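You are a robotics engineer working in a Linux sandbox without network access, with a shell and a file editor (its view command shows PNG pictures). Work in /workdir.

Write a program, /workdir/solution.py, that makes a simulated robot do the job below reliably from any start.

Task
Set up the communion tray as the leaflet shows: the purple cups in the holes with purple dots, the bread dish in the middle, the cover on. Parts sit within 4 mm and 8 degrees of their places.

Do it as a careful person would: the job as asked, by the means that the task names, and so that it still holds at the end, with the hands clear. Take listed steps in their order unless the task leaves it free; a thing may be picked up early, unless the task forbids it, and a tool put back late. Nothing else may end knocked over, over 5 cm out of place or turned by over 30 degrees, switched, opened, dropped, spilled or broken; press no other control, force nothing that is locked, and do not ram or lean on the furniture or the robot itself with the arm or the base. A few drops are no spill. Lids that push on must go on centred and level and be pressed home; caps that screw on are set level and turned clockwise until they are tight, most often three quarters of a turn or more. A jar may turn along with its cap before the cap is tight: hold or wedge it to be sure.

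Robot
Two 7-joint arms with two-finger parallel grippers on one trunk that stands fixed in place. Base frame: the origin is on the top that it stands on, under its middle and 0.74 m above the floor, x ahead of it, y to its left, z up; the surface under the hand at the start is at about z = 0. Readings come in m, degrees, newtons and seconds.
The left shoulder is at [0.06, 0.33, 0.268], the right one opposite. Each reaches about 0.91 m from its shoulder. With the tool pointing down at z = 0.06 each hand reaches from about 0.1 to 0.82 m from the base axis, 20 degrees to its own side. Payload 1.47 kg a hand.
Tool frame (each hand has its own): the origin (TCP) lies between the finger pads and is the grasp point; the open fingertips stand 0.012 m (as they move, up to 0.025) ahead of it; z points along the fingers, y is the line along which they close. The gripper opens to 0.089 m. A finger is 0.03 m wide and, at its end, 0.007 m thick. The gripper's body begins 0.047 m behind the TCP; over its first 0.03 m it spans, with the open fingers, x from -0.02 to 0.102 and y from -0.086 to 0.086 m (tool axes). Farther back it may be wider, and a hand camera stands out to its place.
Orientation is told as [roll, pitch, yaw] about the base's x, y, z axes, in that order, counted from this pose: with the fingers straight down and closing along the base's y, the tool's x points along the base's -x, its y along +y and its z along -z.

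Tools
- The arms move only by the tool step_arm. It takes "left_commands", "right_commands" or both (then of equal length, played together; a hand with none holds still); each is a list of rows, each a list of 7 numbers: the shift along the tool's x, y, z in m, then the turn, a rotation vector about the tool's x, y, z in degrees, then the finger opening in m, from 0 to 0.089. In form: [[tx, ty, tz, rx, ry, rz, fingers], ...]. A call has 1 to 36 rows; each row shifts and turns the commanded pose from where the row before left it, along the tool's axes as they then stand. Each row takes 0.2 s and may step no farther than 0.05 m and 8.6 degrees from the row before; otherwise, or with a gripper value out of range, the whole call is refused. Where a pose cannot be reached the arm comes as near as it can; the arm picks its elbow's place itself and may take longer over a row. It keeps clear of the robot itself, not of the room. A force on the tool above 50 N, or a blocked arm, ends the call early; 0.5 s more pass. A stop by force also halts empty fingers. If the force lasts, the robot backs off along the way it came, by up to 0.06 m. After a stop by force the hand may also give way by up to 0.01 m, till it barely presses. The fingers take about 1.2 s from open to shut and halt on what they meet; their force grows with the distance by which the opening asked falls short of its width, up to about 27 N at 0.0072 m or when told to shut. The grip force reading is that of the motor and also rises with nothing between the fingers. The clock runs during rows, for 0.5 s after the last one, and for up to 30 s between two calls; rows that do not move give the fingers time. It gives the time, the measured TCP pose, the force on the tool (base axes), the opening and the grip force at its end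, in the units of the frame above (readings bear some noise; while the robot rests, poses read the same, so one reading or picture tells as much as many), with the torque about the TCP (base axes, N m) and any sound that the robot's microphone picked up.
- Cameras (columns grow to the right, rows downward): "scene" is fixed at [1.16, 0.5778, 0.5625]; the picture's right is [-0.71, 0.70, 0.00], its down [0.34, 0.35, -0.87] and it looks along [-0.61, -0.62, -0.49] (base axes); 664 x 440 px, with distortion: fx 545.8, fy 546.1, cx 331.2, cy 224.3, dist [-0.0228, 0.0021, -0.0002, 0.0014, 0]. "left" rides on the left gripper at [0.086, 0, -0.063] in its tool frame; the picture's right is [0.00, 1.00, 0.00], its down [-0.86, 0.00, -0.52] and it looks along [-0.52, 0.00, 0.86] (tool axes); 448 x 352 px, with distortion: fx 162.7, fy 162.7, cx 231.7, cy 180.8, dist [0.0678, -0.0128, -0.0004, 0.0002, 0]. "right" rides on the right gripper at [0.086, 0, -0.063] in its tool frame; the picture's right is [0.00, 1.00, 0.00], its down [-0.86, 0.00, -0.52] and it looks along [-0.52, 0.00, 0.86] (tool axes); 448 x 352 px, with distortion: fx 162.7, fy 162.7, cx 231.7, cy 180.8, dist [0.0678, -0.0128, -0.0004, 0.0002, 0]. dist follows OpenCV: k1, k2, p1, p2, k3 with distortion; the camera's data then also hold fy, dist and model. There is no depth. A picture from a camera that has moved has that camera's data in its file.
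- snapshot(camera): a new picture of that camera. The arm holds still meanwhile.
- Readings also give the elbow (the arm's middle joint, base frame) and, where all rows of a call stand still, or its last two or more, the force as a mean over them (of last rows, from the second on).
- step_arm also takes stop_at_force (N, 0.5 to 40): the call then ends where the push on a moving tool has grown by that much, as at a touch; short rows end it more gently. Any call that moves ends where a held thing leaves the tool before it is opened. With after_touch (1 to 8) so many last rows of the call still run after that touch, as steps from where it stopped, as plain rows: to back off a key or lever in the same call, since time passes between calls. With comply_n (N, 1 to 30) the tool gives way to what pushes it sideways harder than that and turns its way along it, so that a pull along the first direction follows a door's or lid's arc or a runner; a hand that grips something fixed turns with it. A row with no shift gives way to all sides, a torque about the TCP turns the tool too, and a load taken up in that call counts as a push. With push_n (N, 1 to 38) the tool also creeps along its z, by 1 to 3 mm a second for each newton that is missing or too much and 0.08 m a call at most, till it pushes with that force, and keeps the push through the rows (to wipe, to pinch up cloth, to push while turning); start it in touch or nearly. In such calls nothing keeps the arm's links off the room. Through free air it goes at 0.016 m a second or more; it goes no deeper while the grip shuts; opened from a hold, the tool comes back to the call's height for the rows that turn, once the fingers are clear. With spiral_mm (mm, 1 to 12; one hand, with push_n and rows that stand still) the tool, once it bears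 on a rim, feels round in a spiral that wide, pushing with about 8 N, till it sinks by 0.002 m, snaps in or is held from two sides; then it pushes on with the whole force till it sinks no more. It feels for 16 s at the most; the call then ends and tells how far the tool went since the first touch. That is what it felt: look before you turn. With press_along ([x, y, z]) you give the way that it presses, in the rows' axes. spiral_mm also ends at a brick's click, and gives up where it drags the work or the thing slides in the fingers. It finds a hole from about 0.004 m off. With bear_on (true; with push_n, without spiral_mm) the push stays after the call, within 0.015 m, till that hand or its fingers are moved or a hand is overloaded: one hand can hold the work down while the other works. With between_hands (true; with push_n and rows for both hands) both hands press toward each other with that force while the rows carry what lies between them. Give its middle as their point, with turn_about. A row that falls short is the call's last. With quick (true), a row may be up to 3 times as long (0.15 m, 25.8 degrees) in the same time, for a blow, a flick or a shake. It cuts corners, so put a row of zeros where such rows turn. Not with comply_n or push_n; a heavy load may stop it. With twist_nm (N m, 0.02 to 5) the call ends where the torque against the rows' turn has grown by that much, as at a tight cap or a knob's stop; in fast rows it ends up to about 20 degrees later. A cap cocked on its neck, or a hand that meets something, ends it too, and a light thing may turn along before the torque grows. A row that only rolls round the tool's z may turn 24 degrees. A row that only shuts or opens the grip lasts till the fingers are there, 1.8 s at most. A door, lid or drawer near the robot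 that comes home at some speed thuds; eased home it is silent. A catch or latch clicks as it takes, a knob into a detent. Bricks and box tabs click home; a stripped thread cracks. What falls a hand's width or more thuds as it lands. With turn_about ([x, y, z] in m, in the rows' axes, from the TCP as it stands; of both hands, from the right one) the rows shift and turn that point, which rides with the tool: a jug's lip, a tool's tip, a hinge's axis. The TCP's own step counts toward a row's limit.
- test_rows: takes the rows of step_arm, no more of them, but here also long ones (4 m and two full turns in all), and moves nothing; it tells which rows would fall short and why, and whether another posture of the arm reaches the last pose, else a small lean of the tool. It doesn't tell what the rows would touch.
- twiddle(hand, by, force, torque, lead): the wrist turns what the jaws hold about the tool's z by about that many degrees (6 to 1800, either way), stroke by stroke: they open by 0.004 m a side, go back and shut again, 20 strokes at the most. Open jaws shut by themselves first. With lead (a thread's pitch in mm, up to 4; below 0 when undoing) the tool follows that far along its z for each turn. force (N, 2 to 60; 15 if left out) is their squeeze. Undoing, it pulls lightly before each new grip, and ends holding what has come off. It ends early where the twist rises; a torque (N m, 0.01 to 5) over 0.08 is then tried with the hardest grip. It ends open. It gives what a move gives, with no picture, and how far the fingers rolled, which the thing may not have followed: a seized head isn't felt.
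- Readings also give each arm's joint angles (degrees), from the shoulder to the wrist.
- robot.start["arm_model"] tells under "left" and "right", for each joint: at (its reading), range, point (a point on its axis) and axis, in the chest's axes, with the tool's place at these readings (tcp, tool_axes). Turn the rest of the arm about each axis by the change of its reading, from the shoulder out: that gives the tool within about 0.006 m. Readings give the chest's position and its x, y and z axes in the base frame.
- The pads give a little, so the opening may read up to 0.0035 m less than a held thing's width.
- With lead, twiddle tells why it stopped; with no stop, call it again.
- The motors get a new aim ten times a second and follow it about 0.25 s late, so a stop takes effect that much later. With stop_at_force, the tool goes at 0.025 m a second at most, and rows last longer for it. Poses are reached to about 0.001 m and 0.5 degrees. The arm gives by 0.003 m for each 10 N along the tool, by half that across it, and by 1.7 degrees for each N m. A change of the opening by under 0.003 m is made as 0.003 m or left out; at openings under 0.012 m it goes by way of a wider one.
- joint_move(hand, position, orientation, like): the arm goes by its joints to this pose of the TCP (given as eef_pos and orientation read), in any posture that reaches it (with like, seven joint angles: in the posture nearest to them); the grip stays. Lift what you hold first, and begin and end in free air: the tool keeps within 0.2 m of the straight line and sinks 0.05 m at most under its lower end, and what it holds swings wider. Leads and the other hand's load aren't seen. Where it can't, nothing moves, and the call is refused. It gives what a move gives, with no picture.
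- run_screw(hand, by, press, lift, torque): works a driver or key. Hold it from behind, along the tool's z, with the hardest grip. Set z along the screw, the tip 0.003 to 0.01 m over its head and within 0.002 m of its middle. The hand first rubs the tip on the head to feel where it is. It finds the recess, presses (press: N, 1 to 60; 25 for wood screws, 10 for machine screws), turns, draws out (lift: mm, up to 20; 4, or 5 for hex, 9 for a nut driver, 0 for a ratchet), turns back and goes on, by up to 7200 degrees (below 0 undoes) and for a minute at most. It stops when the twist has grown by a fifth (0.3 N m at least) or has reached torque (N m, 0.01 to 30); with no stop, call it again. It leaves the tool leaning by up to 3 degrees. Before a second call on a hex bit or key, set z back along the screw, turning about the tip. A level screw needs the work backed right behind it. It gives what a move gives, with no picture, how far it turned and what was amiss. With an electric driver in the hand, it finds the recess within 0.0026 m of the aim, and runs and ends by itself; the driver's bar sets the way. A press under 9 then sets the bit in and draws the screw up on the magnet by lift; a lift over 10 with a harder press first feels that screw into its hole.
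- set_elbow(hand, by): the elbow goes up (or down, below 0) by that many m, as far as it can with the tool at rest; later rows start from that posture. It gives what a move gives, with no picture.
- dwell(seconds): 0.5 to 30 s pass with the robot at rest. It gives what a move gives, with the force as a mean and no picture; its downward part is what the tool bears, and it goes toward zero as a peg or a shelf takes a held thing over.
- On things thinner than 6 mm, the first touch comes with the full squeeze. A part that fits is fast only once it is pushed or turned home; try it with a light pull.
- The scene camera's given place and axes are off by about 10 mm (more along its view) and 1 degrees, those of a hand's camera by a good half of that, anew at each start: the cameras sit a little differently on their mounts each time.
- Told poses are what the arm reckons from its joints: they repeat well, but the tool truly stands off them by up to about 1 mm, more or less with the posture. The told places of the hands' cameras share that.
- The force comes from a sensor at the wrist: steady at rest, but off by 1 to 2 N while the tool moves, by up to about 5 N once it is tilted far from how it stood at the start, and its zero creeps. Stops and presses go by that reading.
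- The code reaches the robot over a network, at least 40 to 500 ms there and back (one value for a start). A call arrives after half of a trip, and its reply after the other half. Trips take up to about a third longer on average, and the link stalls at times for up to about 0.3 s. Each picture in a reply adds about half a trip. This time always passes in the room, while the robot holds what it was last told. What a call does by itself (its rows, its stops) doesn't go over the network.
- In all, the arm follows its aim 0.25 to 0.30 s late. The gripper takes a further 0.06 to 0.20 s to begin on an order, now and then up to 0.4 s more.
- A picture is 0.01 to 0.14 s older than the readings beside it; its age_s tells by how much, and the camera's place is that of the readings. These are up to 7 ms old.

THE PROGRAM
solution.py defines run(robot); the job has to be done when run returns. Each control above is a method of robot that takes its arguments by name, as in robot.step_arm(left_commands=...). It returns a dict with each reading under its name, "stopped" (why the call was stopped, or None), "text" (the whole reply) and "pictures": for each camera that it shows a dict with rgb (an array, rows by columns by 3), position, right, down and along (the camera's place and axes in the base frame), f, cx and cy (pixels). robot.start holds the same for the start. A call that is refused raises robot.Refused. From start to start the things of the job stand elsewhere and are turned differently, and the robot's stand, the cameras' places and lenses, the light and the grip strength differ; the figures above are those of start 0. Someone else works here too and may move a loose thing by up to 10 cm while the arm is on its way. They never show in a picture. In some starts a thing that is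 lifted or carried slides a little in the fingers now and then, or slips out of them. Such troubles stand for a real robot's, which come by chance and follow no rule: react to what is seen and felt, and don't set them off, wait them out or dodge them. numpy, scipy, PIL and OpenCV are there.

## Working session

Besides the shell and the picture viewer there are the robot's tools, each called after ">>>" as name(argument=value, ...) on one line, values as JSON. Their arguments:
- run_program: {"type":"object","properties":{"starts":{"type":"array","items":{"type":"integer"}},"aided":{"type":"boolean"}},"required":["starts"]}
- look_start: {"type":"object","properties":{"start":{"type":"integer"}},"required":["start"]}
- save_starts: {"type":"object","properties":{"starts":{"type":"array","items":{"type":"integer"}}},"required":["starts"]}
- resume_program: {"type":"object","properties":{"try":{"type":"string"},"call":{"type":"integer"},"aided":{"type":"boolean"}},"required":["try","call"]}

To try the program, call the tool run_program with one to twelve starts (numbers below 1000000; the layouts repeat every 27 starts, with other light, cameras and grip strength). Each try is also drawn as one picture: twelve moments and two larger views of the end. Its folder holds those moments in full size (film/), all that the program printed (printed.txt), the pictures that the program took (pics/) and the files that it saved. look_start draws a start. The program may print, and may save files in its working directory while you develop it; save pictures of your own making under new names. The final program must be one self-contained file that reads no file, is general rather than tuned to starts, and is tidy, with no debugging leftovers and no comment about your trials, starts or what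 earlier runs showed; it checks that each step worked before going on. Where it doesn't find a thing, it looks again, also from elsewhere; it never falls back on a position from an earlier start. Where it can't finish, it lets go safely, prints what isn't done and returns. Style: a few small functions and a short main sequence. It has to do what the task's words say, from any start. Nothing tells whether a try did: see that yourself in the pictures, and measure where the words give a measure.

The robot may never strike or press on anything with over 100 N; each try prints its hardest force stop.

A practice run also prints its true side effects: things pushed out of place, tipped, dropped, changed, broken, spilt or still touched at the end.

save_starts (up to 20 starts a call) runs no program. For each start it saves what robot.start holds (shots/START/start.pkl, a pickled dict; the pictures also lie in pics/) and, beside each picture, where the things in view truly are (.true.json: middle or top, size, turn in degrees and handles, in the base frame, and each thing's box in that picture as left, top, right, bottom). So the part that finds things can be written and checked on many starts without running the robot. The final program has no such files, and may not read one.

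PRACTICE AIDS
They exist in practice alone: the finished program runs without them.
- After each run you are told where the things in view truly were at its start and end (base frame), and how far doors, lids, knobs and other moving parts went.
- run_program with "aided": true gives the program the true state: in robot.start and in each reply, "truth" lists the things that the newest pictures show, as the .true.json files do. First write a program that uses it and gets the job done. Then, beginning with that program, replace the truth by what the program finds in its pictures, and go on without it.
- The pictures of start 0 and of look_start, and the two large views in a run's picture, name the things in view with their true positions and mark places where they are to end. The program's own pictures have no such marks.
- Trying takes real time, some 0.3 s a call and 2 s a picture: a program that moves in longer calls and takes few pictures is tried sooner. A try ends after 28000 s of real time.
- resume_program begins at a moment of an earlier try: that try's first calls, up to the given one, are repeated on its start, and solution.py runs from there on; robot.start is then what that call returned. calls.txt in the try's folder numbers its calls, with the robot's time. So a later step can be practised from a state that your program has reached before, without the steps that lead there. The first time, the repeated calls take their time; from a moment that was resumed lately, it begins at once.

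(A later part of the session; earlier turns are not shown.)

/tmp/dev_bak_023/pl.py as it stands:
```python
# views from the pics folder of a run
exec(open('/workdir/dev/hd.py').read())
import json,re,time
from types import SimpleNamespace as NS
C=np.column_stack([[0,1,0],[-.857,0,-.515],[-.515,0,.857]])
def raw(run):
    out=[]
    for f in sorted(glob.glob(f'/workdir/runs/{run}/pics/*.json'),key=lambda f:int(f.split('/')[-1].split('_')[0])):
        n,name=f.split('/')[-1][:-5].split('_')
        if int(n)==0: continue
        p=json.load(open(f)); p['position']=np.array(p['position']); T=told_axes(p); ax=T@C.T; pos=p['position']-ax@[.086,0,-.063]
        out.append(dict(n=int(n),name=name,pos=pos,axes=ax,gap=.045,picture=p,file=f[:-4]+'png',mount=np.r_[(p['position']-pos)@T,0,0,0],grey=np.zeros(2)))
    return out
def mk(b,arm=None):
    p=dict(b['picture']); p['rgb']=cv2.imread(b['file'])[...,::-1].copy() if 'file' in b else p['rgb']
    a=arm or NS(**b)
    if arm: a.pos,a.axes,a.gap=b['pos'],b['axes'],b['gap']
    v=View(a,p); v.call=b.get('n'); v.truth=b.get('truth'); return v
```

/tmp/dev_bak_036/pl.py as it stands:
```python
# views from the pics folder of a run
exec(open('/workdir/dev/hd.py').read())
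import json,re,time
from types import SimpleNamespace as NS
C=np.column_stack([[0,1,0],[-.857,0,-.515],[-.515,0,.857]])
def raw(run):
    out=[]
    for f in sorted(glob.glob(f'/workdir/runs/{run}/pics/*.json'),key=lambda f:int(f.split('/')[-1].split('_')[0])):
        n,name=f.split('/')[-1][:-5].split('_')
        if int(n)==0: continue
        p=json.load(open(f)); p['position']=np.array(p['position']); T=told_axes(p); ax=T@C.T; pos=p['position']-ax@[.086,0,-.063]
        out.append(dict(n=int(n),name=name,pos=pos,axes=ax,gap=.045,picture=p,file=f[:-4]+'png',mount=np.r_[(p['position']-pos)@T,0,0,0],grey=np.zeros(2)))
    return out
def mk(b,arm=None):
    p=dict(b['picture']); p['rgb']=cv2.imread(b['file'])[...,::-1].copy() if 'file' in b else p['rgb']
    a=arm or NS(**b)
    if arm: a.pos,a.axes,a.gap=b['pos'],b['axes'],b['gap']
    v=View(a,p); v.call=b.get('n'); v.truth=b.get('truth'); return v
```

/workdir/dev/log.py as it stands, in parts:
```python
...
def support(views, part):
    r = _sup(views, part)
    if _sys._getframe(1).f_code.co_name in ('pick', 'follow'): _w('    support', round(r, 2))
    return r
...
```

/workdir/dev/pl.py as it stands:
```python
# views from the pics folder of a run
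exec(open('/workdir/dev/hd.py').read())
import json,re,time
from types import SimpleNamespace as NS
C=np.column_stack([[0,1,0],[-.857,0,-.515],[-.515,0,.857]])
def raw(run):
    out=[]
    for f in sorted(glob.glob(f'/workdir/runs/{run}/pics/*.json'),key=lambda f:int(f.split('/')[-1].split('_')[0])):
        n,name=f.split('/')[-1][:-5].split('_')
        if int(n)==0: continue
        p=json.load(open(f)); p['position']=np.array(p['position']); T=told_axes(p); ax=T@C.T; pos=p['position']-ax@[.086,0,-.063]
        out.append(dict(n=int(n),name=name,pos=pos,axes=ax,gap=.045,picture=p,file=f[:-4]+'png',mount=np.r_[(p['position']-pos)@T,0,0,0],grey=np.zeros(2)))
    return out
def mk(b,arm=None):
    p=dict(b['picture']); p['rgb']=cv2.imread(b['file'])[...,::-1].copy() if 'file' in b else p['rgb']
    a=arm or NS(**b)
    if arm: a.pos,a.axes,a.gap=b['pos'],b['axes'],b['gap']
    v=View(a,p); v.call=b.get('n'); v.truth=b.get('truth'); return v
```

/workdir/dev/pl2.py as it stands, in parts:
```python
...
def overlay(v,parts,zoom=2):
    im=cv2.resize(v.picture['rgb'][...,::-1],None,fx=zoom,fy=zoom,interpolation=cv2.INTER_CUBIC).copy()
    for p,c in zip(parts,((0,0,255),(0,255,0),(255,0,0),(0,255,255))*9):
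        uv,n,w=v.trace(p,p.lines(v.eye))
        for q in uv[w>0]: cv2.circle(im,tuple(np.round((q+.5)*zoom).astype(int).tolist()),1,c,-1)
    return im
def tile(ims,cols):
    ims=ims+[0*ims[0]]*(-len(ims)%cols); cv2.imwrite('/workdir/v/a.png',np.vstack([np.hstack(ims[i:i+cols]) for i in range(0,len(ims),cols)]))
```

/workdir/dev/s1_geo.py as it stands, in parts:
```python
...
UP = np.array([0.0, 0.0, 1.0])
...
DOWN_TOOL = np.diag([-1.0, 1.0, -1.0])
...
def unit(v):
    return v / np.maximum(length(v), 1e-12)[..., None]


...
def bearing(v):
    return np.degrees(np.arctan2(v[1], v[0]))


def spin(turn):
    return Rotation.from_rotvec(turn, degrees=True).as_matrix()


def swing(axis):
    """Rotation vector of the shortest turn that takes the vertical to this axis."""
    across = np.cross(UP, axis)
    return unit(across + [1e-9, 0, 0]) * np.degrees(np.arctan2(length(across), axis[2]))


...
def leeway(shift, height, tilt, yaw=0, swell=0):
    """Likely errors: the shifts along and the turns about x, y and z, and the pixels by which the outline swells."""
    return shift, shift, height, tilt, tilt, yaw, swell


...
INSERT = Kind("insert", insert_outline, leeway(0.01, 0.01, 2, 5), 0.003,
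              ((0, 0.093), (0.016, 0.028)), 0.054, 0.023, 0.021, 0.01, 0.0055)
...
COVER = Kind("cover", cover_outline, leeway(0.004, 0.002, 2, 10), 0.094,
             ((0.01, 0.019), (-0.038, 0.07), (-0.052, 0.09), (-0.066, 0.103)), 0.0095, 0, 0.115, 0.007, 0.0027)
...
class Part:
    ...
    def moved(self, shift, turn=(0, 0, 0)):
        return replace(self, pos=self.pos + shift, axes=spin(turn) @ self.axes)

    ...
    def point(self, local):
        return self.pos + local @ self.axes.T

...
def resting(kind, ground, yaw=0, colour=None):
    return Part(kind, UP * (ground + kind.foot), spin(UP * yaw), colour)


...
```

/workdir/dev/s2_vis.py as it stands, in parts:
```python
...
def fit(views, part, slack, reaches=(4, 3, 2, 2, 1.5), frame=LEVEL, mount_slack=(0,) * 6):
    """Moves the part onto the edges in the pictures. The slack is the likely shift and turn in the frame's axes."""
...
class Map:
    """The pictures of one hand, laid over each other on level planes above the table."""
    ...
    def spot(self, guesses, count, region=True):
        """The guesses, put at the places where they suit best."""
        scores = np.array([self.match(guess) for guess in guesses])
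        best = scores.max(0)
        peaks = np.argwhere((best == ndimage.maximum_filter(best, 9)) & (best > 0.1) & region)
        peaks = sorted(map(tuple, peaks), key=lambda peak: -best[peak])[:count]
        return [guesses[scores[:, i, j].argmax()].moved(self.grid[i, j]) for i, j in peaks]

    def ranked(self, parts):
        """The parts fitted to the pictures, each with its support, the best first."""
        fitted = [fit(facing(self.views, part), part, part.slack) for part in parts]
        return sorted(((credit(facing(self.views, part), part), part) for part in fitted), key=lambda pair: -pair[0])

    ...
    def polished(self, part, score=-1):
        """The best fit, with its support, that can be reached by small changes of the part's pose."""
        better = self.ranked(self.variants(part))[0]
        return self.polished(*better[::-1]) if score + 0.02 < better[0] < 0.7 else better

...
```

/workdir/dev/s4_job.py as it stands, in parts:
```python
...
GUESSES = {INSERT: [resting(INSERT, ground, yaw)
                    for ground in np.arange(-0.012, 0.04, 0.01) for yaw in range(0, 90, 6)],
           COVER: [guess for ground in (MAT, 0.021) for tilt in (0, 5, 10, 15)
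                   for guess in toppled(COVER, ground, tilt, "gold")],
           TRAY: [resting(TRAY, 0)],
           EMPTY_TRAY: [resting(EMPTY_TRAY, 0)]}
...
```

View /workdir/v/a.png

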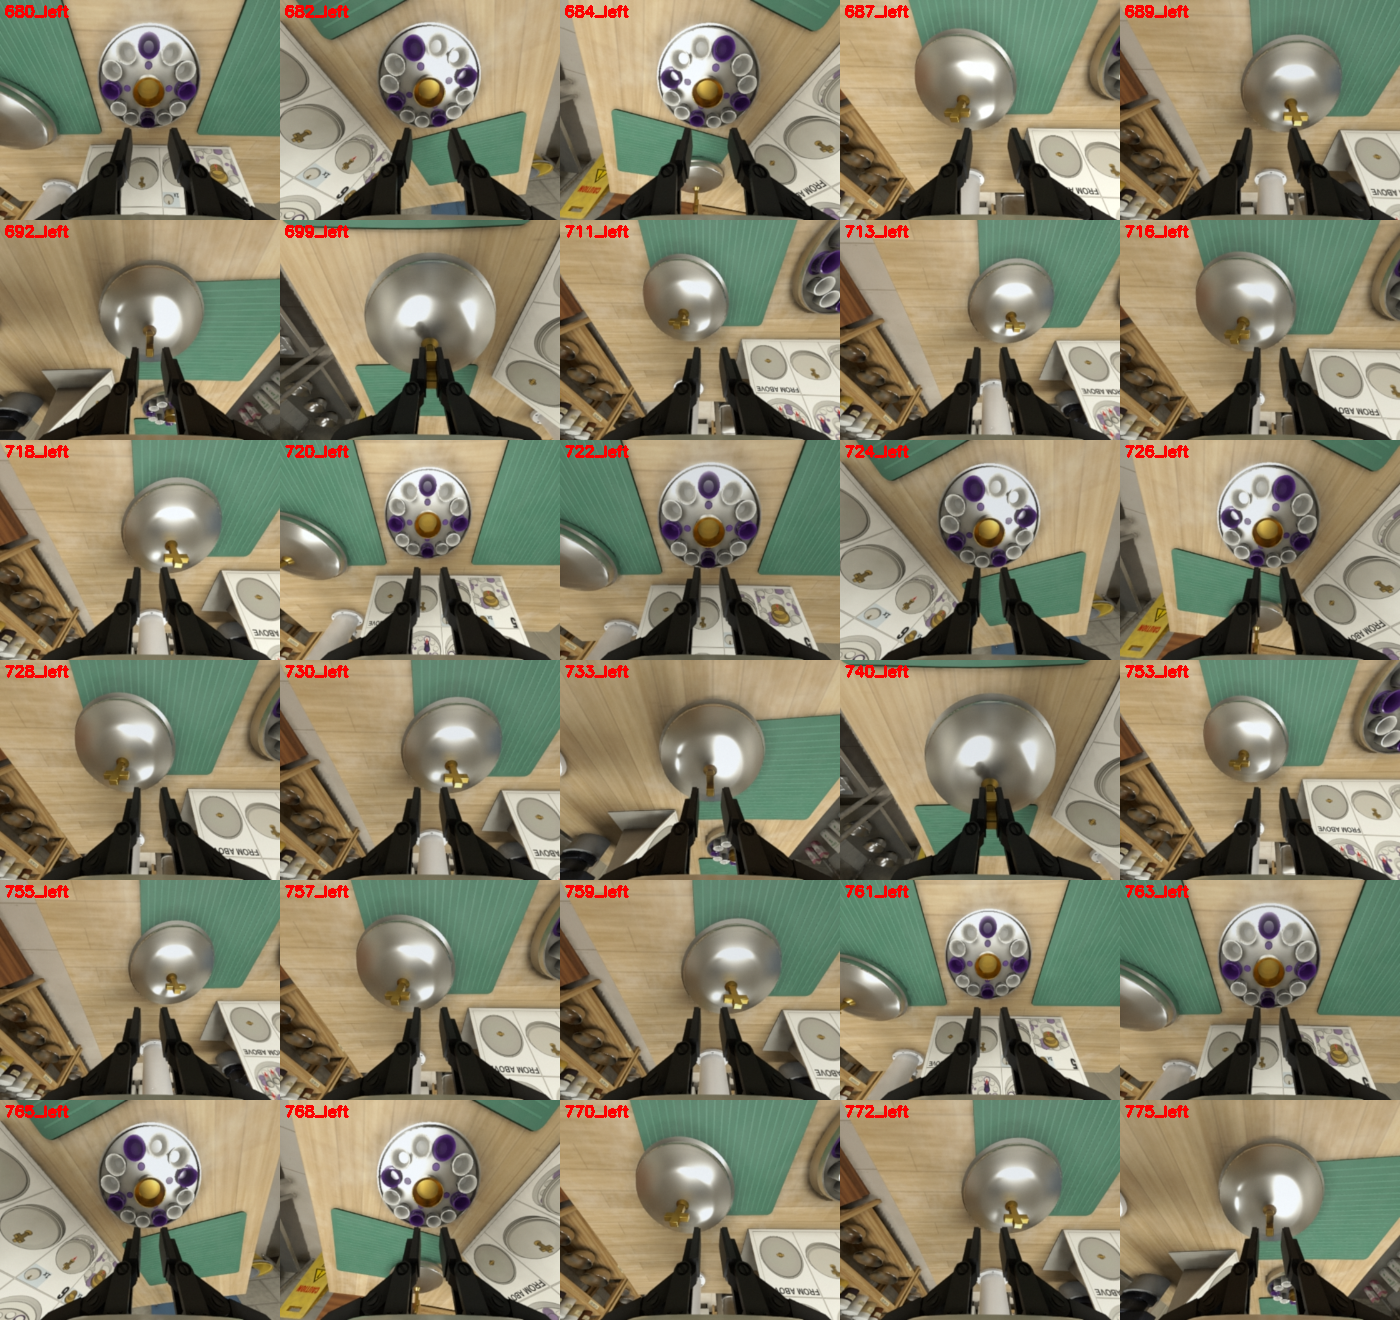

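```bash
cd /workdir; cat dev/u57.py; echo ------; cat dev/u48.py; echo -----; cat dev/dv.py; echo ----; cat dev/u58.py
```

```text
exec(open('/workdir/dev/pl2.py').read()); cv2.setNumThreads(1)
import re,os
if not os.path.exists('ihover.pkl'):
    cases=[]
    for f in sorted(glob.glob('/workdir/runs/0[2356]*/log.txt')):
        run=f.split('/')[-2]
        ns=[int(m.group(1)) for m in re.finditer(r'check_grip.\w*fit \[\[v(\d+)\].* -> < insert',open(f).read())]
        if not ns: continue
        try: B=shots(run)
        except Exception as e: continue
        for n in ns:
            b=B[n]; o=[o for o in b['truth'] or [] if 'insert' in o['name']]
            if o: b['run']=run; b['part']=o[0]; cases.append(b)
    pickle.dump(cases,open('ihover.pkl','wb'))
cases=pickle.load(open('ihover.pkl','rb')); V=[mk(b) for b in cases]; print(len(cases))
S=(0.002,0.0005,0.003,0.5,5,1,0); RE=(5,4,3,2,2,1.5)
for b,v in zip(cases,V):
    o=b['part']; d=(np.array(o['centre'])-v.tcp)*1000
    if abs(d[2]+17)>2.5 or o['tilt']>1 or abs((o['yaw']+45)%90-45)>1: print(b['run'],d.round(1),o['tilt'],o['yaw'])
for name,turns,slids,twists in (('single',(0,),(0,),(0,)),('5x3',range(-4,5,2),(0,.005,.01),(0,)),('1x3x3',(0,),(0,.005,.01),(-4,0,4))):
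  for rot,slid,tw in ((0,0,0),(2,.004,0),(0,.008,3),(-3,.01,-3),(0,.005,6)):
    E=[]
    for b,v in zip(cases,V):
        o=b['part']
        if o['tilt']>1: continue
        p=Part(INSERT,np.array(o['centre'])-.0065*UP,spin(UP*o['yaw'])); ax=v.tool
        q=p.moved(slid*UP,ax[:,1]*rot+tw*UP)
        f=best_fit([v],[q.moved(s*ax[:,2],t*ax[:,1]+w*ax[:,2]) for s in slids for t in turns for w in twists],S,RE,ax)
        E.append([apart(f.pos,p.pos)*1000,(f.pos-p.pos)[2]*1000,f.tilt,abs((bearing(f.axes[:,0])-o['yaw']+45)%90-45),support([v],f)])
    E=np.array(E); print(name,(rot,slid,tw),'med',np.median(E,0).round(2),'max',E.max(0).round(1),'min',E.min(0).round(2)[[1,4]],flush=True)
------
exec(open('/workdir/dev/pl2.py').read())
cases=pickle.load(open('/workdir/dev/hover.pkl','rb'))
rng=np.random.default_rng(0)
def outline(r,cross=True):
    def f(eye):
        skirt, foot = circle(r, -0.0845, 120), circle(r, -0.094, 120)
        outside = unit(skirt[:, 0] * FLAT) @ eye - r
        return [foot[outside > 0], skirt[(outside <= 0) & (-outside < eye[2] + 0.0845)]]+[CROSS]*cross
    return f
V=[mk(b) for b in cases]
def test(name,ol,slack,reaches=(5,4,3,2,2,1.5),slid=0,slides=(0,)):
    E=[]
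    for b,v in zip(cases,V):
        o=b['cover']; c=np.array(o['centre'])
        if o['tilt']>3: continue
        ax=v.tool; up=unit(UP-ax[:,1]*ax[2,1]); x=np.cross(ax[:,1],up)
        p=Part(COVER,c+.042*up,np.column_stack([x,ax[:,1],up])); p=p.moved(-ax[:,1]*((p.pos-v.tcp)@ax[:,1])+UP*(.001+slid)).drawn_as(ol)
        f=best_fit([v],[p.moved(d*ax[:,2]) for d in slides],slack,reaches,ax); E.append(np.r_[(centre(f)-c)@ax*[1,1,-1]*1000,support([v],f)])
    E=np.array(E); print(f'{name:28s} mean',E.mean(0).round(2),'sd',E.std(0).round(2),'max',np.abs(E).max(0).round(1),'min',E.min(0).round(2)[2:]); return E

S=(0.002,0.0005,0.003,0.5,5,1,0)
for slid in (-.002,0,.003,.007,.011):
    print('slid',slid)
    test('now',outline(.1022),S,slid=slid)
    test('0 5',outline(.1022),S,slid=slid,slides=(0,.005))
    test('0 4 8',outline(.1022),S,slid=slid,slides=(0,.004,.008))
    test('0 5 10',outline(.1022),S,slid=slid,slides=(0,.005,.01))
    test('0 5 10 r1027',outline(.1027),S,slid=slid,slides=(0,.005,.01))
-----
import pickle,glob,sys,os
import numpy as np, cv2
from scipy.spatial.transform import Rotation
np.set_printoptions(precision=4,suppress=True,linewidth=200)
class FakeArm:
    def __init__(s,st,name): s.st,s.name=st,name; s.side=1 if name=='left' else -1
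    pos=property(lambda s:np.array(s.st[s.name+'_eef_pos']))
    axes=property(lambda s:Rotation.from_euler('xyz',s.st[s.name+'_orientation'],degrees=True).as_matrix()@np.diag([-1.,1,-1]))
    gap=property(lambda s:s.st[s.name+'_finger_gap'])
def load(run,S):
    """views of a logged run; S is the namespace of the solution"""
    L=pickle.load(open(glob.glob(f'/workdir/runs/{run}/log.pkl')[0],'rb'))
    st=dict(L[0][2]); arms={h:FakeArm(st,h) for h in('left','right')}
    for h,a in arms.items():
        p=st['pictures'][h]; a.mount=np.r_[S['told_axes'](p).T@(p['position']-a.pos),0,0,0]
    V=[]
    for i,(name,k,out) in enumerate(L[1:],1):
        if name=='snapshot':
            if k['camera']!='scene':
                v=S['View'](arms[k['camera']],out['pictures'][k['camera']]); v.truth=out.get('truth'); v.call=i; V.append(v)
        elif name=='mount':
            arms[k].mount,arms[k].grey=out
        elif name not in('test_rows','note'): st.update(out)
    return V,arms,L[0][2].get('truth')
def draw(view,parts,zoom=4,half=None,gain=1):
    im=cv2.resize(np.clip(view.picture['rgb'][...,::-1]*float(gain),0,255).astype(np.uint8),None,fx=zoom,fy=zoom,interpolation=cv2.INTER_CUBIC)
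    for p in parts:
        uv,n,w=view.trace(p,p.lines(view.eye))
        for q,k in zip(uv,w):
            if abs(q).max()<3000: cv2.circle(im,tuple(np.round((q+.5)*zoom-.5).astype(int)),1,(0,0,255) if k>0 else (255,128,0),-1)
    if half:
        c=(view.project(parts[0].point(np.array([0,0,-.012])))+.5)*zoom
        im=cv2.getRectSubPix(im,(2*half*zoom,2*half*zoom),tuple(map(float,np.clip(c,0,[448*zoom-1,352*zoom-1]))))
    return im
def sheet(ims,cols,name='a'):
    ims=list(ims)
    while len(ims)%cols: ims.append(ims[0]*0)
    cv2.imwrite(f'/workdir/v/{name}.png',np.vstack([np.hstack(ims[k:k+cols]) for k in range(0,len(ims),cols)]))
----
exec(open('/workdir/dev/pl2.py').read()); cv2.setNumThreads(1)
import re
k=int(sys.argv[1]); n=0
for f in sorted(glob.glob('/workdir/runs/0[356]*/log.txt')):
    run=f.split('/')[-2]; txt=open(f).read().split('\n')
    ns=[int(re.search(r'#(\d+)',l).group(1)) for l in txt if 'holes 13' in l and 'tray' in l]
    if not ns: continue
    n+=1
    if n%2!=k: continue
    try: B=shots(run)
    except Exception as e: continue
    bs=[B[i] for i in sorted(B) if i<ns[-1]][-4:]; V=[mk(b) for b in bs]
    t=np.array([o for b in bs for o in b['truth'] or [] if o['name'].endswith('tray')][-1]['centre'])
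    line=run.ljust(14)
    for pair in ((0,2),(2,3)):
        W=[V[i] for i in pair]; ch=Map(W)
        for s,p in sorted([ch.polished(g) for _,g in ch.ranked(ch.spot(GUESSES[COVER],3))],key=lambda x:-x[0]):
            if apart(p.pos,t)<.12 and s>.42: line+=f" | {s:.2f}({support(W,p):.2f}) r{apart(p.pos,t)*1000:.0f} z{p.pos[2]*1000:.0f} t{p.tilt:.0f} {str(colour_of(W,p))[0]}{'!!' if (apart(p.pos,t)>.05 or p.pos[2]>.107) and colour_of(W,p)=='gold' and s>.5 else ''}"
    print(line,flush=True)
```

```bash
cd /workdir/dev; cat pl2.py; cat > u59.py <<'E'
exec(open('/workdir/dev/pl.py').read()); cv2.setNumThreads(1)
run=sys.argv[1]
R=raw(run)
L=[b for b in R if b['name']=='left']
print([(b['n'],round(float(bearing(-b['axes'][:,0])%360)),round(float(b['pos'][2]),3)) for b in L[:26]])
E
python3 u59.py 071_start3045
```

```text
# views with truth from a light log and the pics folder
exec(open('/workdir/dev/pl.py').read())
def shots(run):
    L=pickle.load(open(f'/workdir/runs/{run}/log.pkl','rb')); R=raw(run); st=dict(L[0][2]); M={}; B={}; k=0
    for i,(name,a,out) in enumerate(L[1:],1):
        if name=='snapshot':
            b=R[k]; k+=1; h=a['camera']; assert b['name']==h
            pos=np.array(st[h+'_eef_pos']); ax=Rotation.from_euler('xyz',st[h+'_orientation'],degrees=True).as_matrix()@DOWN_TOOL
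            assert length(pos-b['pos'])<.02,(i,pos,b['pos'])
            b.update(pos=pos,axes=ax,gap=st[h+'_finger_gap'],mount=M[h][0],grey=M[h][1],truth=out.get('truth'),n=i); B[i]=b
        elif name=='mount': M[a]=out
        else: st.update(out)
    return B
def overlay(v,parts,zoom=2):
    im=cv2.resize(v.picture['rgb'][...,::-1],None,fx=zoom,fy=zoom,interpolation=cv2.INTER_CUBIC).copy()
    for p,c in zip(parts,((0,0,255),(0,255,0),(255,0,0),(0,255,255))*9):
        uv,n,w=v.trace(p,p.lines(v.eye))
        for q in uv[w>0]: cv2.circle(im,tuple(np.round((q+.5)*zoom).astype(int).tolist()),1,c,-1)
    return im
def tile(ims,cols):
    ims=ims+[0*ims[0]]*(-len(ims)%cols); cv2.imwrite('/workdir/v/a.png',np.vstack([np.hstack(ims[i:i+cols]) for i in range(0,len(ims),cols)]))
[(92, 180, 0.201), (95, 180, 0.146), (97, 180, 0.145), (99, 200, 0.146), (102, 265, 0.146), (104, 220, 0.146), (106, 150, 0.146), (109, 100, 0.145), (111, 55, 0.145), (113, 120, 0.147), (116, 180, 0.181), (118, 180, 0.18), (120, 180, 0.181), (122, 180, 0.181), (124, 180, 0.18), (127, 180, 0.182), (129, 180, 0.182), (131, 180, 0.18), (133, 180, 0.181), (136, 180, 0.2), (138, 179, 0.161), (140, 250, 0.161), (142, 110, 0.161), (145, 180, 0.161), (147, 180, 0.162), (150, 183, 0.084)]
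```

```bash
cd /workdir; cat > solution.py <<'E'
import numpy as np
def run(robot):
    s = robot.start
    print({k: s[k] for k in s if k.startswith('left_') and 'joint' not in k}, s.get('stopped'))
    T = {}
    for cam in ('left', 'right', 'scene'):
        for o in robot.snapshot(camera=cam)['truth']: T[o['name'], tuple(o['centre'])] = o
    for o in T.values():
        if any(k in o['name'] for k in ('cover',)): print(o)
E
```

```text
(no output)
```

>>> resume_program(try="071_start3045", call=685, aided=true)

```text
start 3045: the program ran to its end; ended at 972 s after 3 calls; force stops 0; side effects: communion cover is still touched; picture: runs/086_start3045/film.png
truly, at the start (base frame, m): communion tray middle [0.495, -0.025, 0.014], turned 171.0 degrees; cup insert middle [0.463, -0.298, 0.015], turned 90.0 degrees; communion cup middle [0.652, -0.322, 0.025], turned 148.0 degrees; communion cup middle [0.675, -0.24, 0.025], turned -176.0 degrees; communion cup middle [0.586, -0.466, 0.019], turned -76.0 degrees; communion cup middle [0.604, -0.38, 0.025], turned 5.0 degrees; communion cup middle [0.601, -0.198, 0.025], turned 90.0 degrees; communion cup middle [0.52, -0.429, 0.025], turned -47.0 degrees; communion cup middle [0.62, 0.345, 0.025], turned -80.0 degrees; communion cup middle [0.508, 0.157, 0.025], turned 48.0 degrees; communion cup middle [0.665, 0.205, 0.025], turned 90.0 degrees; communion cup middle [0.601, 0.138, 0.025], turned 90.0 degrees; communion cup middle [0.573, 0.212, 0.025], turned 109.0 degrees; communion cup middle [0.609, 0.296, 0.025], turned -92.0 degrees; bread dish middle [0.672, -0.43, 0.022], turned 87.0 degrees; tray cover middle [0.416, 0.303, 0.057], turned 91.0 degrees
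truly, at the end (base frame, m): communion tray middle [0.495, -0.025, 0.014], turned 171.0 degrees; cup insert middle [0.496, -0.024, 0.027], turned 90.0 degrees; communion cup middle [0.496, -0.095, 0.023], turned 153.0 degrees; communion cup middle [0.46, -0.085, 0.023], turned -175.0 degrees; communion cup middle [0.531, -0.085, 0.023], turned 95.0 degrees; communion cup middle [0.556, -0.059, 0.023], turned 15.0 degrees; tray cover middle [0.495, -0.026, 0.097], turned -90.0 degrees; leaflet middle [0.216, -0.061, 0.133], turned 90.0 degrees; drain board middle [0.525, 0.238, 0.003], turned 90.0 degrees; drain board middle [0.525, -0.298, 0.003], turned 90.0 degrees; brown carton left bottom flap middle [0.45, -0.51, -0.187], turned to 0.0 degrees (shut 90.0, open 0.0)
truly, parts that move: brown carton left bottom flap turns from 90 (shut) to 0 (open) degrees: 0 at the start, 0 to 0 on the way, 0 at the end
{'left_eef_pos': [0.4948, -0.025, 0.1387], 'left_orientation': [0.2, 1.9, 90.0], 'left_ft_force': [-0.4, -0.1, -1.3], 'left_torque': [0.03, -0.05, -0.01], 'left_finger_gap': 0.0096, 'left_finger_force': 21.2, 'left_elbow': [0.2251, 0.2821, 0.5109]} None
{'name': 'tray cover', 'centre': [0.495, -0.026, 0.097], 'size': [0.205, 0.205, 0.104], 'yaw': -90.0, 'tilt': 1, 'foot_top_z': [0.042, 0.153]}
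```

```bash
cd /workdir; cp /tmp/final_v4.py solution.py
```

```text
(no output)
```

```bash
cd /workdir/dev; cat > u59.py <<'E'
exec(open('/workdir/dev/pl2.py').read()); cv2.setNumThreads(1)
run='071_start3045'
R=raw(run); B={b['n']:b for b in R}
arm=NS(mount=B[95]['mount'].copy(),grey=np.zeros(2),gap=.089)
ins=resting(INSERT,.018,0).moved(np.array([.496,-.024,0])); V=[]
for n in (95,97,99,102,104,106,109,111,113):
    B[n]['gap']=.089; V.append(mk(B[n],arm))
    ins=fit(V,ins,leeway(0.02, 0.02, 2, 5), (9, 7, 5, 4, 3, 2, 2), mount_slack=[0.01] * 3 + [1] * 3)
print(arm.mount,ins.pos,support(V,ins))
pickle.dump(arm.mount,open('/tmp/m3045.pkl','wb'))
ims=[]
S=(0.002,0.0005,0.003,0.5,5,1,0); RE=(5,4,3,2,2,1.5)
for n in (699,740,783,824):
    b=B[n]; b['gap']=.0096; v=mk(b,arm); ax=v.tool
    print(n,b['pos'],Rotation.from_matrix(ax@DOWN_TOOL).as_euler('xyz',degrees=True))
    up=unit(UP-ax[:,1]*ax[2,1]); up=spin([.7,0,0])@up if 0 else up; x=np.cross(ax[:,1],up)
    p=Part(COVER,v.tcp.copy(),np.column_stack([x,ax[:,1],up]))
    F=[]
    for slid in (0,.005,.01):
        for t in range(-4,5,2):
            f=fit([v],p.moved(slid*ax[:,2],t*ax[:,1]),S,RE,ax); F.append((support([v],f),slid,t,f))
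    for s,slid,t,f in sorted(F,key=lambda e:-e[0]): print('  ',round(s,3),slid,t,'origin',((f.pos-v.tcp)*1000).round(1),'tilt',swing(f.axis).round(1),'foot',((f.point(-.094*UP)-v.tcp)*1000).round(1))
    best=max(F,key=lambda e:e[0])[3]; mid=[e[3] for e in F if e[1]==0 and e[2]==0][0]
    ims.append(overlay(v,[best,mid],3)[100:800,300:1050])
tile(ims,2)
E
python3 u59.py
```

```text
[-0.0051 -0.0413 -0.0975 -0.3673 -0.3109  0.013 ] [ 0.4951 -0.0244  0.0208] 0.8412719956752229
699 [ 0.4941 -0.0248  0.14  ] [ 0.1549  1.9109 89.8099]
   0.72 0.01 4 origin [-0.1 -6.7 -0.7] tilt [2.6 0.6 0. ] foot [ -1.1  -2.6 -94.6]
   0.72 0.005 4 origin [-0.1 -6.9 -0.5] tilt [2.7 0.6 0. ] foot [ -1.1  -2.5 -94.4]
   0.687 0.005 2 origin [-0.1  0.1 -0.7] tilt [-1.2  0.6  0. ] foot [ -1.   -1.9 -94.6]
   0.685 0.005 0 origin [-0.1  0.1 -0.6] tilt [-1.2  0.6  0. ] foot [ -1.   -1.9 -94.6]
   0.677 0 2 origin [-0.   0.6 -0.4] tilt [-1.5  0.6  0. ] foot [ -0.9  -1.8 -94.4]
   0.676 0 0 origin [-0.   0.5 -0.4] tilt [-1.4  0.6  0. ] foot [ -1.   -1.8 -94.4]
   0.54 0.01 0 origin [-0.  -5.3 -2.2] tilt [2.4 0.  0. ] foot [ -0.   -1.4 -96.1]
   0.536 0.01 2 origin [-0.1 -5.1 -3.8] tilt [ 1.6 -0.2  0. ] foot [  0.1  -2.5 -97.8]
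   0.503 0 -4 origin [-0.5  0.2  3.4] tilt [2.9 0.5 0. ] foot [ -1.3   4.9 -90.5]
   0.495 0 -2 origin [-0.1  0.4  3.2] tilt [2.7 0.7 0. ] foot [ -1.2   4.9 -90.7]
   0.473 0 4 origin [-0.1 -4.1 -1.4] tilt [-2.4  0.4  0. ] foot [ -0.7  -8.1 -95.3]
   0.431 0.005 -2 origin [-0.2 -0.5  0.9] tilt [2.5 0.6 0. ] foot [ -1.2   3.5 -93. ]
   0.428 0.005 -4 origin [-0.2 -1.2  2. ] tilt [3.5 0.6 0. ] foot [ -1.2   4.5 -91.9]
   0.399 0.01 -2 origin [-0.1 -5.3 -3. ] tilt [5. 0. 0.] foot [ -0.1   3.  -96.6]
   0.254 0.01 -4 origin [-0.7 -1.  -8.8] tilt [2.9 1.  0. ] foot [  -2.3    3.7 -102.6]
740 [ 0.4947 -0.0251  0.1394] [ 0.3025  1.7417 89.8856]
   0.684 0.005 0 origin [ 0.   0.4 -0.2] tilt [-0.8  0.8  0. ] foot [ -1.3  -1.  -94.2]
   0.684 0.005 2 origin [ 0.   0.4 -0.2] tilt [-0.9  0.8  0. ] foot [ -1.3  -1.  -94.2]
   0.665 0 2 origin [0.  0.8 0. ] tilt [-1.1  0.8  0. ] foot [ -1.2  -1.  -93.9]
   0.663 0 0 origin [0.  0.9 0.1] tilt [-1.1  0.8  0. ] foot [ -1.2  -0.9 -93.9]
   0.623 0.005 -2 origin [-0.2 -6.9  0.6] tilt [5.3 0.7 0. ] foot [ -1.4   1.8 -92.9]
   0.512 0.01 0 origin [-0.  -3.8 -4.5] tilt [1.3 0.1 0. ] foot [ -0.1  -1.7 -98.5]
   0.509 0.005 -4 origin [-0.1 -7.1  0.6] tilt [6.4 0.9 0. ] foot [ -1.6   3.5 -92.8]
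   0.504 0.01 2 origin [-0.1 -3.2 -5.2] tilt [ 0.8 -0.   0. ] foot [ -0.1  -1.9 -99.2]
   0.498 0 -4 origin [-0.1  0.4  3.7] tilt [3.2 0.8 0. ] foot [ -1.5   5.7 -90.2]
   0.483 0.005 4 origin [-0.1 -5.7 -2.6] tilt [-1.1  0.6  0. ] foot [ -1.   -7.6 -96.6]
   0.452 0 -2 origin [-0.2 -0.3  1.3] tilt [2.8 0.8 0. ] foot [ -1.6   4.3 -92.6]
   0.391 0.01 -2 origin [-0.  -4.6 -2.9] tilt [5.1 0.2 0. ] foot [ -0.4   3.8 -96.5]
   0.387 0.01 4 origin [-0.1 -3.2 -5.4] tilt [-0.5  0.1  0. ] foot [ -0.3  -4.1 -99.3]
   0.363 0 4 origin [ 0.1 -2.2  0.3] tilt [-3.   0.1  0. ] foot [ -0.2  -7.2 -93.6]
   0.335 0.01 -4 origin [-0.3 -4.  -3.4] tilt [5.4 1.2 0. ] foot [ -2.2   4.9 -97. ]
783 [ 0.4954 -0.0248  0.14  ] [ 0.1618  2.0826 89.9715]
   0.711 0.01 4 origin [-0.2 -7.3 -0.7] tilt [2.9 0.6 0. ] foot [ -1.1  -2.5 -94.5]
   0.672 0.005 2 origin [-0.1  0.1 -0.5] tilt [-1.1  0.5  0. ] foot [ -1.   -1.7 -94.5]
   0.669 0.005 0 origin [-0.  -0.  -0.3] tilt [-1.   0.6  0. ] foot [ -0.9  -1.7 -94.3]
   0.668 0 0 origin [ 0.1 -0.1 -0.1] tilt [-0.9  0.6  0. ] foot [ -0.9  -1.6 -94.1]
   0.663 0 2 origin [ 0.1  0.2 -0.1] tilt [-1.1  0.6  0. ] foot [ -0.9  -1.6 -94. ]
   0.512 0.01 0 origin [-0.  -2.6 -3.4] tilt [ 0.4 -0.1  0. ] foot [  0.2  -1.9 -97.4]
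   0.511 0.01 2 origin [-0.1 -4.3 -5.2] tilt [ 1.1 -0.2  0. ] foot [  0.3  -2.5 -99.2]
   0.504 0 -4 origin [-0.3  0.8  2.9] tilt [2.5 0.6 0. ] foot [ -1.3   4.9 -91. ]
   0.495 0 -2 origin [-0.   0.8  2.8] tilt [2.5 0.7 0. ] foot [ -1.2   4.9 -91.1]
   0.451 0 4 origin [-0.1 -3.8 -1.9] tilt [-2.6  0.3  0. ] foot [ -0.6  -8.1 -95.8]
   0.445 0.005 4 origin [-0.1 -3.7 -2.1] tilt [-2.7  0.3  0. ] foot [ -0.6  -8.1 -96. ]
   0.428 0.005 -2 origin [-0.2 -1.7  1.2] tilt [3.2 0.6 0. ] foot [ -1.3   3.6 -92.7]
   0.42 0.01 -2 origin [ 0.  -6.2 -1.4] tilt [5.8 0.2 0. ] foot [ -0.3   3.3 -94.9]
   0.362 0.005 -4 origin [ 0.1 -1.1  0.2] tilt [3.5 0.4 0. ] foot [ -0.5   4.6 -93.6]
   0.263 0.01 -4 origin [ 0.2 -2.6 -6.9] tilt [ 4.1 -0.9  0. ] foot [   1.6    4.2 -100.6]
824 [ 0.4945 -0.0242  0.1408] [ 0.1925  1.6751 89.737 ]
   0.682 0 2 origin [ 0.1 -0.9 -0. ] tilt [-0.4  0.7  0. ] foot [ -1.   -1.6 -94. ]
   0.677 0 0 origin [ 0.1 -0.9 -0.1] tilt [-0.4  0.7  0. ] foot [ -1.1  -1.6 -94.1]
   0.674 0.005 0 origin [-0.  -1.6 -0.1] tilt [0.  0.6 0. ] foot [ -1.1  -1.6 -94.1]
   0.674 0.005 2 origin [ 0.  -1.  -0.2] tilt [-0.4  0.7  0. ] foot [ -1.1  -1.6 -94.2]
   0.668 0.01 4 origin [-0.  -2.1 -0.4] tilt [0.2 0.7 0. ] foot [ -1.1  -1.7 -94.4]
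   0.664 0.01 2 origin [-0.1 -0.4 -0.8] tilt [-0.8  0.6  0. ] foot [ -1.1  -1.7 -94.8]
   0.505 0.01 0 origin [-0.1 -2.6 -4. ] tilt [0.3 0.  0. ] foot [ -0.1  -2.1 -98. ]
   0.49 0 -4 origin [0.1 0.1 2.1] tilt [2.8 0.8 0. ] foot [ -1.2   4.7 -91.8]
   0.489 0 -2 origin [0.1 0.2 2. ] tilt [2.7 0.8 0. ] foot [ -1.2   4.7 -91.9]
   0.454 0 4 origin [-0.1 -3.6 -2.6] tilt [-2.8  0.4  0. ] foot [ -0.8  -8.1 -96.5]
   0.454 0.005 4 origin [-0.1 -3.3 -2.8] tilt [-3.   0.4  0. ] foot [ -0.7  -8.2 -96.7]
   0.438 0.005 -2 origin [ 0.2 -0.8  1.3] tilt [3.2 0.8 0. ] foot [ -1.2   4.4 -92.6]
   0.426 0.005 -4 origin [ 0.2 -0.8  1.1] tilt [3.2 0.7 0. ] foot [ -1.1   4.5 -92.8]
   0.356 0.01 -4 origin [-0.  -5.3 -1.9] tilt [5.4 0.3 0. ] foot [ -0.5   3.5 -95.5]
   0.351 0.01 -2 origin [ 0.  -5.2 -2. ] tilt [5.3 0.3 0. ] foot [ -0.4   3.5 -95.6]
```

View /workdir/v/a.png

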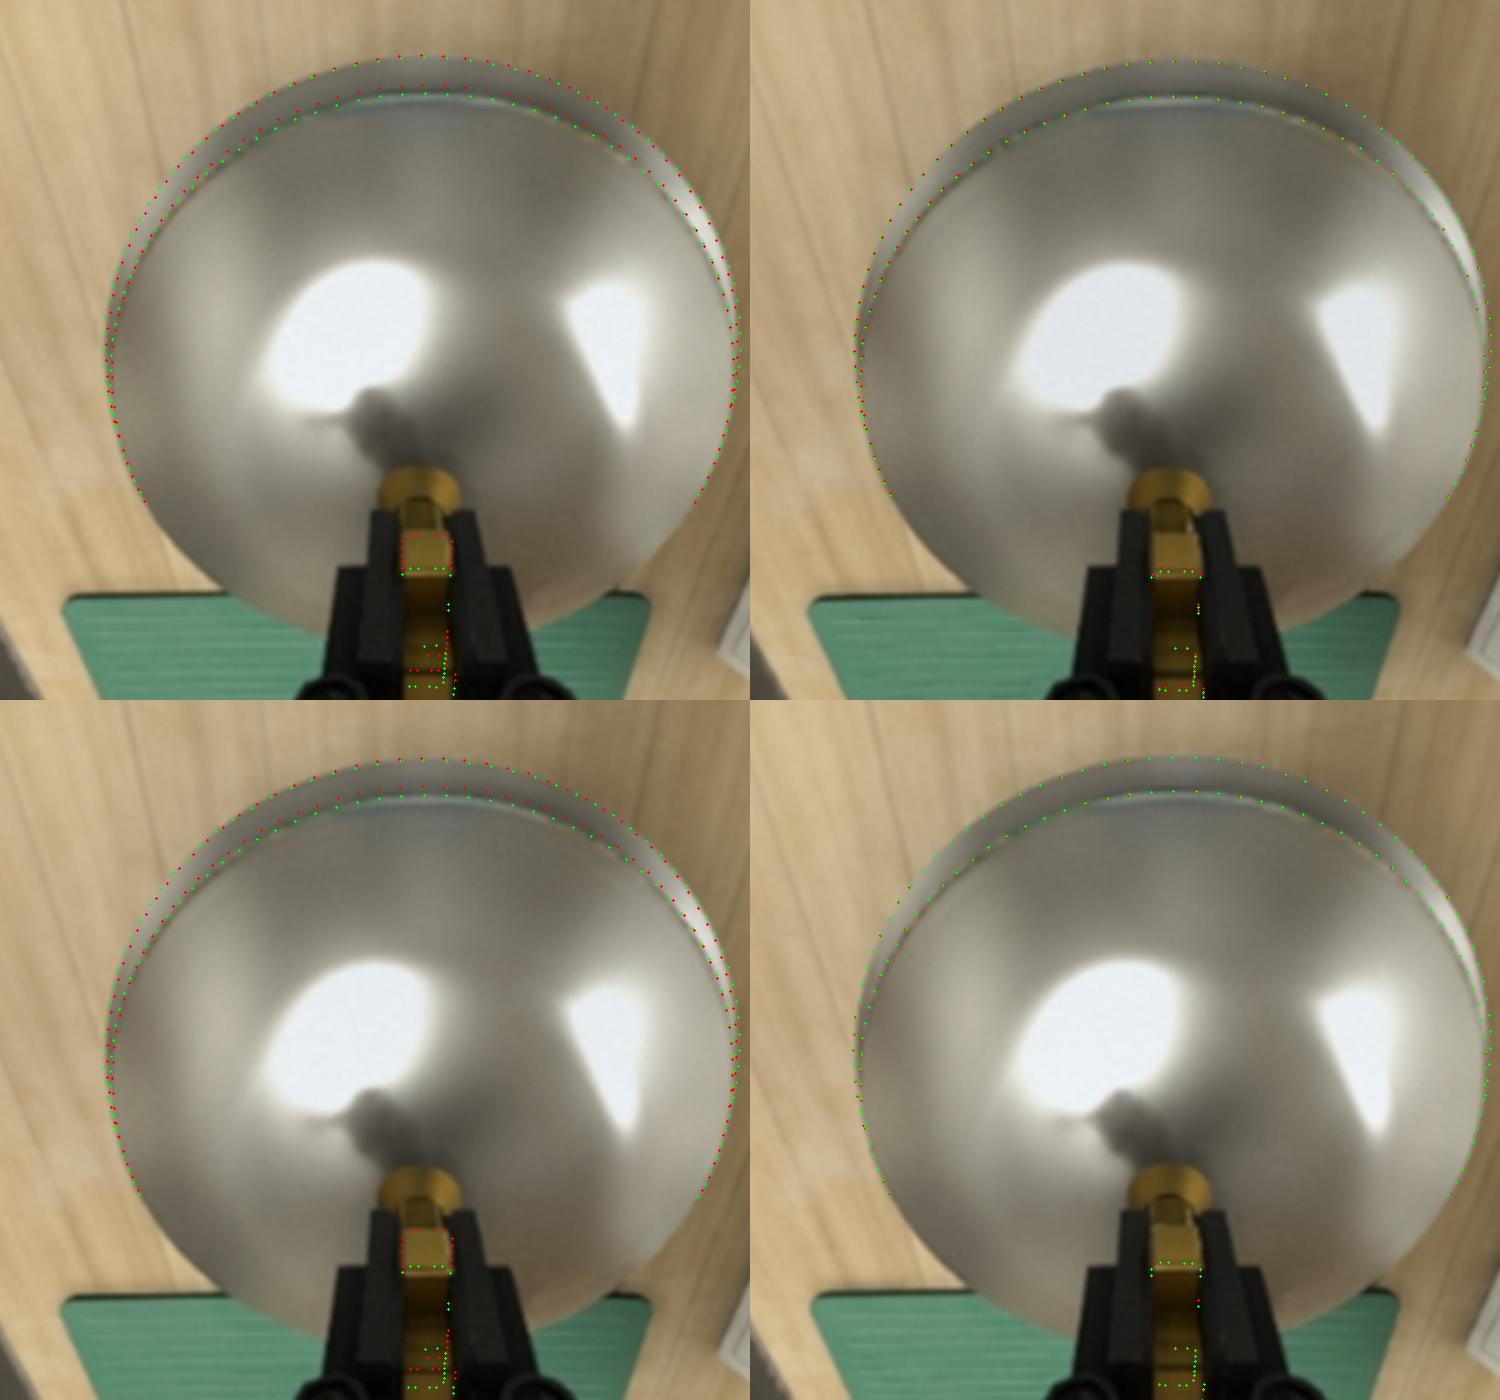

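```bash
cd /workdir/dev; cat > u60.py <<'E'
# in-hand cover pictures of the unaided v4 runs, with the mount found offline
exec(open('/workdir/dev/pl2.py').read()); cv2.setNumThreads(1)
import os
out=[]
for d in sorted(glob.glob('/workdir/runs/06[89]_*')+glob.glob('/workdir/runs/07[01]_*'))[int(sys.argv[1])::2]:
    run=d.split('/')[-1]; R=raw(run); M={}
    yaw=lambda b:(1 if b['name']=='left' else -1)*bearing(-b['axes'][:,0])%360
    for h in ('left','right'):
        L=[b for b in R if b['name']==h]
        ks=[k for k in range(len(L)-8) if all(abs(yaw(L[k+i])-y)<4 for i,y in enumerate((180,180,200,265,220,150,100,55,120)))]
        if not ks: continue
        k=ks[-1]; arm=NS(mount=L[k]['mount'].copy(),grey=np.zeros(2),gap=.089); V=[]
        for b in L[k:k+9]: b['gap']=.089
        ch=Map([mk(L[k],arm)]); ins=max([ch.polished(g) for _,g in ch.ranked(ch.spot(GUESSES[INSERT],3))],key=lambda p:p[0])[1]
        for b in L[k:k+9]:
            V.append(mk(b,arm)); ins=fit(V,ins,leeway(0.02, 0.02, 2, 5), (9, 7, 5, 4, 3, 2, 2), mount_slack=[0.01] * 3 + [1] * 3)
        M[h]=arm.mount,support(V,ins)
    H=[b for b in R if .132<b['pos'][2]<.152 and abs(yaw(b)-90)<4 and abs(b['pos'][1]+.04)<.1 and b['n']>300]
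    print(run,{h:round(m[1],2) for h,m in M.items()},[b['n'] for b in H],flush=True)
    for b in H: b.update(mount=M[b['name']][0],gap=.0096,run=run); out.append(b)
pickle.dump(out,open(f'/tmp/h4_{sys.argv[1]}.pkl','wb'))
E
nproc; (python3 u60.py 0 > /tmp/o0 2>&1 & python3 u60.py 1 > /tmp/o1 2>&1; wait); cat /tmp/o0 /tmp/o1
```

```text
2
068_start3040 {'left': np.float64(0.83), 'right': np.float64(0.93)} [527, 591, 610]
068_start3043 {'left': np.float64(0.86), 'right': np.float64(0.89)} [614, 647]
068_start3046 {'left': np.float64(0.84), 'right': np.float64(0.91)} [480, 512]
068_start3049 {'left': np.float64(0.85), 'right': np.float64(0.9)} [301, 590, 623]
069_start3025 {'left': np.float64(0.85), 'right': np.float64(0.92)} [362, 561, 594]
069_start3027 {'left': np.float64(0.83), 'right': np.float64(0.91)} [463, 496]
069_start3029 {'left': np.float64(0.86), 'right': np.float64(0.92)} [476, 508]
070_start3031 {'left': np.float64(0.84), 'right': np.float64(0.92)} [443, 476, 518]
070_start3033 {'left': np.float64(0.86), 'right': np.float64(0.91)} [441, 475]
070_start3035 {'left': np.float64(0.83), 'right': np.float64(0.92)} [476, 508]
070_start3037 {'left': np.float64(0.85), 'right': np.float64(0.9)} [539, 572]
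071_start3039 {'left': np.float64(0.84), 'right': np.float64(0.87)} [340, 540, 572]
071_start3045 {'left': np.float64(0.84), 'right': np.float64(0.91)} [667, 699, 740, 783, 824]
071_start3050 {'left': np.float64(0.85), 'right': np.float64(0.88)} [524, 556]
068_start3042 {'left': np.float64(0.84), 'right': np.float64(0.9)} [535, 568]
068_start3044 {'left': np.float64(0.84), 'right': np.float64(0.9)} [439, 472]
068_start3047 {'left': np.float64(0.85), 'right': np.float64(0.9)} [438, 471]
069_start3024 {'left': np.float64(0.86), 'right': np.float64(0.91)} [514, 547]
069_start3026 {'left': np.float64(0.86), 'right': np.float64(0.93)} [532, 565]
069_start3028 {'left': np.float64(0.84), 'right': np.float64(0.91)} [438, 471]
069_start3030 {'left': np.float64(0.87), 'right': np.float64(0.91)} [441, 473]
070_start3032 {'left': np.float64(0.87), 'right': np.float64(0.94)} [476, 509]
070_start3034 {'left': np.float64(0.86), 'right': np.float64(0.9)} [483, 517]
070_start3036 {'left': np.float64(0.83), 'right': np.float64(0.92)} [440, 472]
071_start3038 {'left': np.float64(0.85), 'right': np.float64(0.9)} [394, 437, 635, 667]
071_start3041 {'left': np.float64(0.86), 'right': np.float64(0.93)} [439, 471]
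071_start3048 {'left': np.float64(0.82), 'right': np.float64(0.93)} [668, 701]
```

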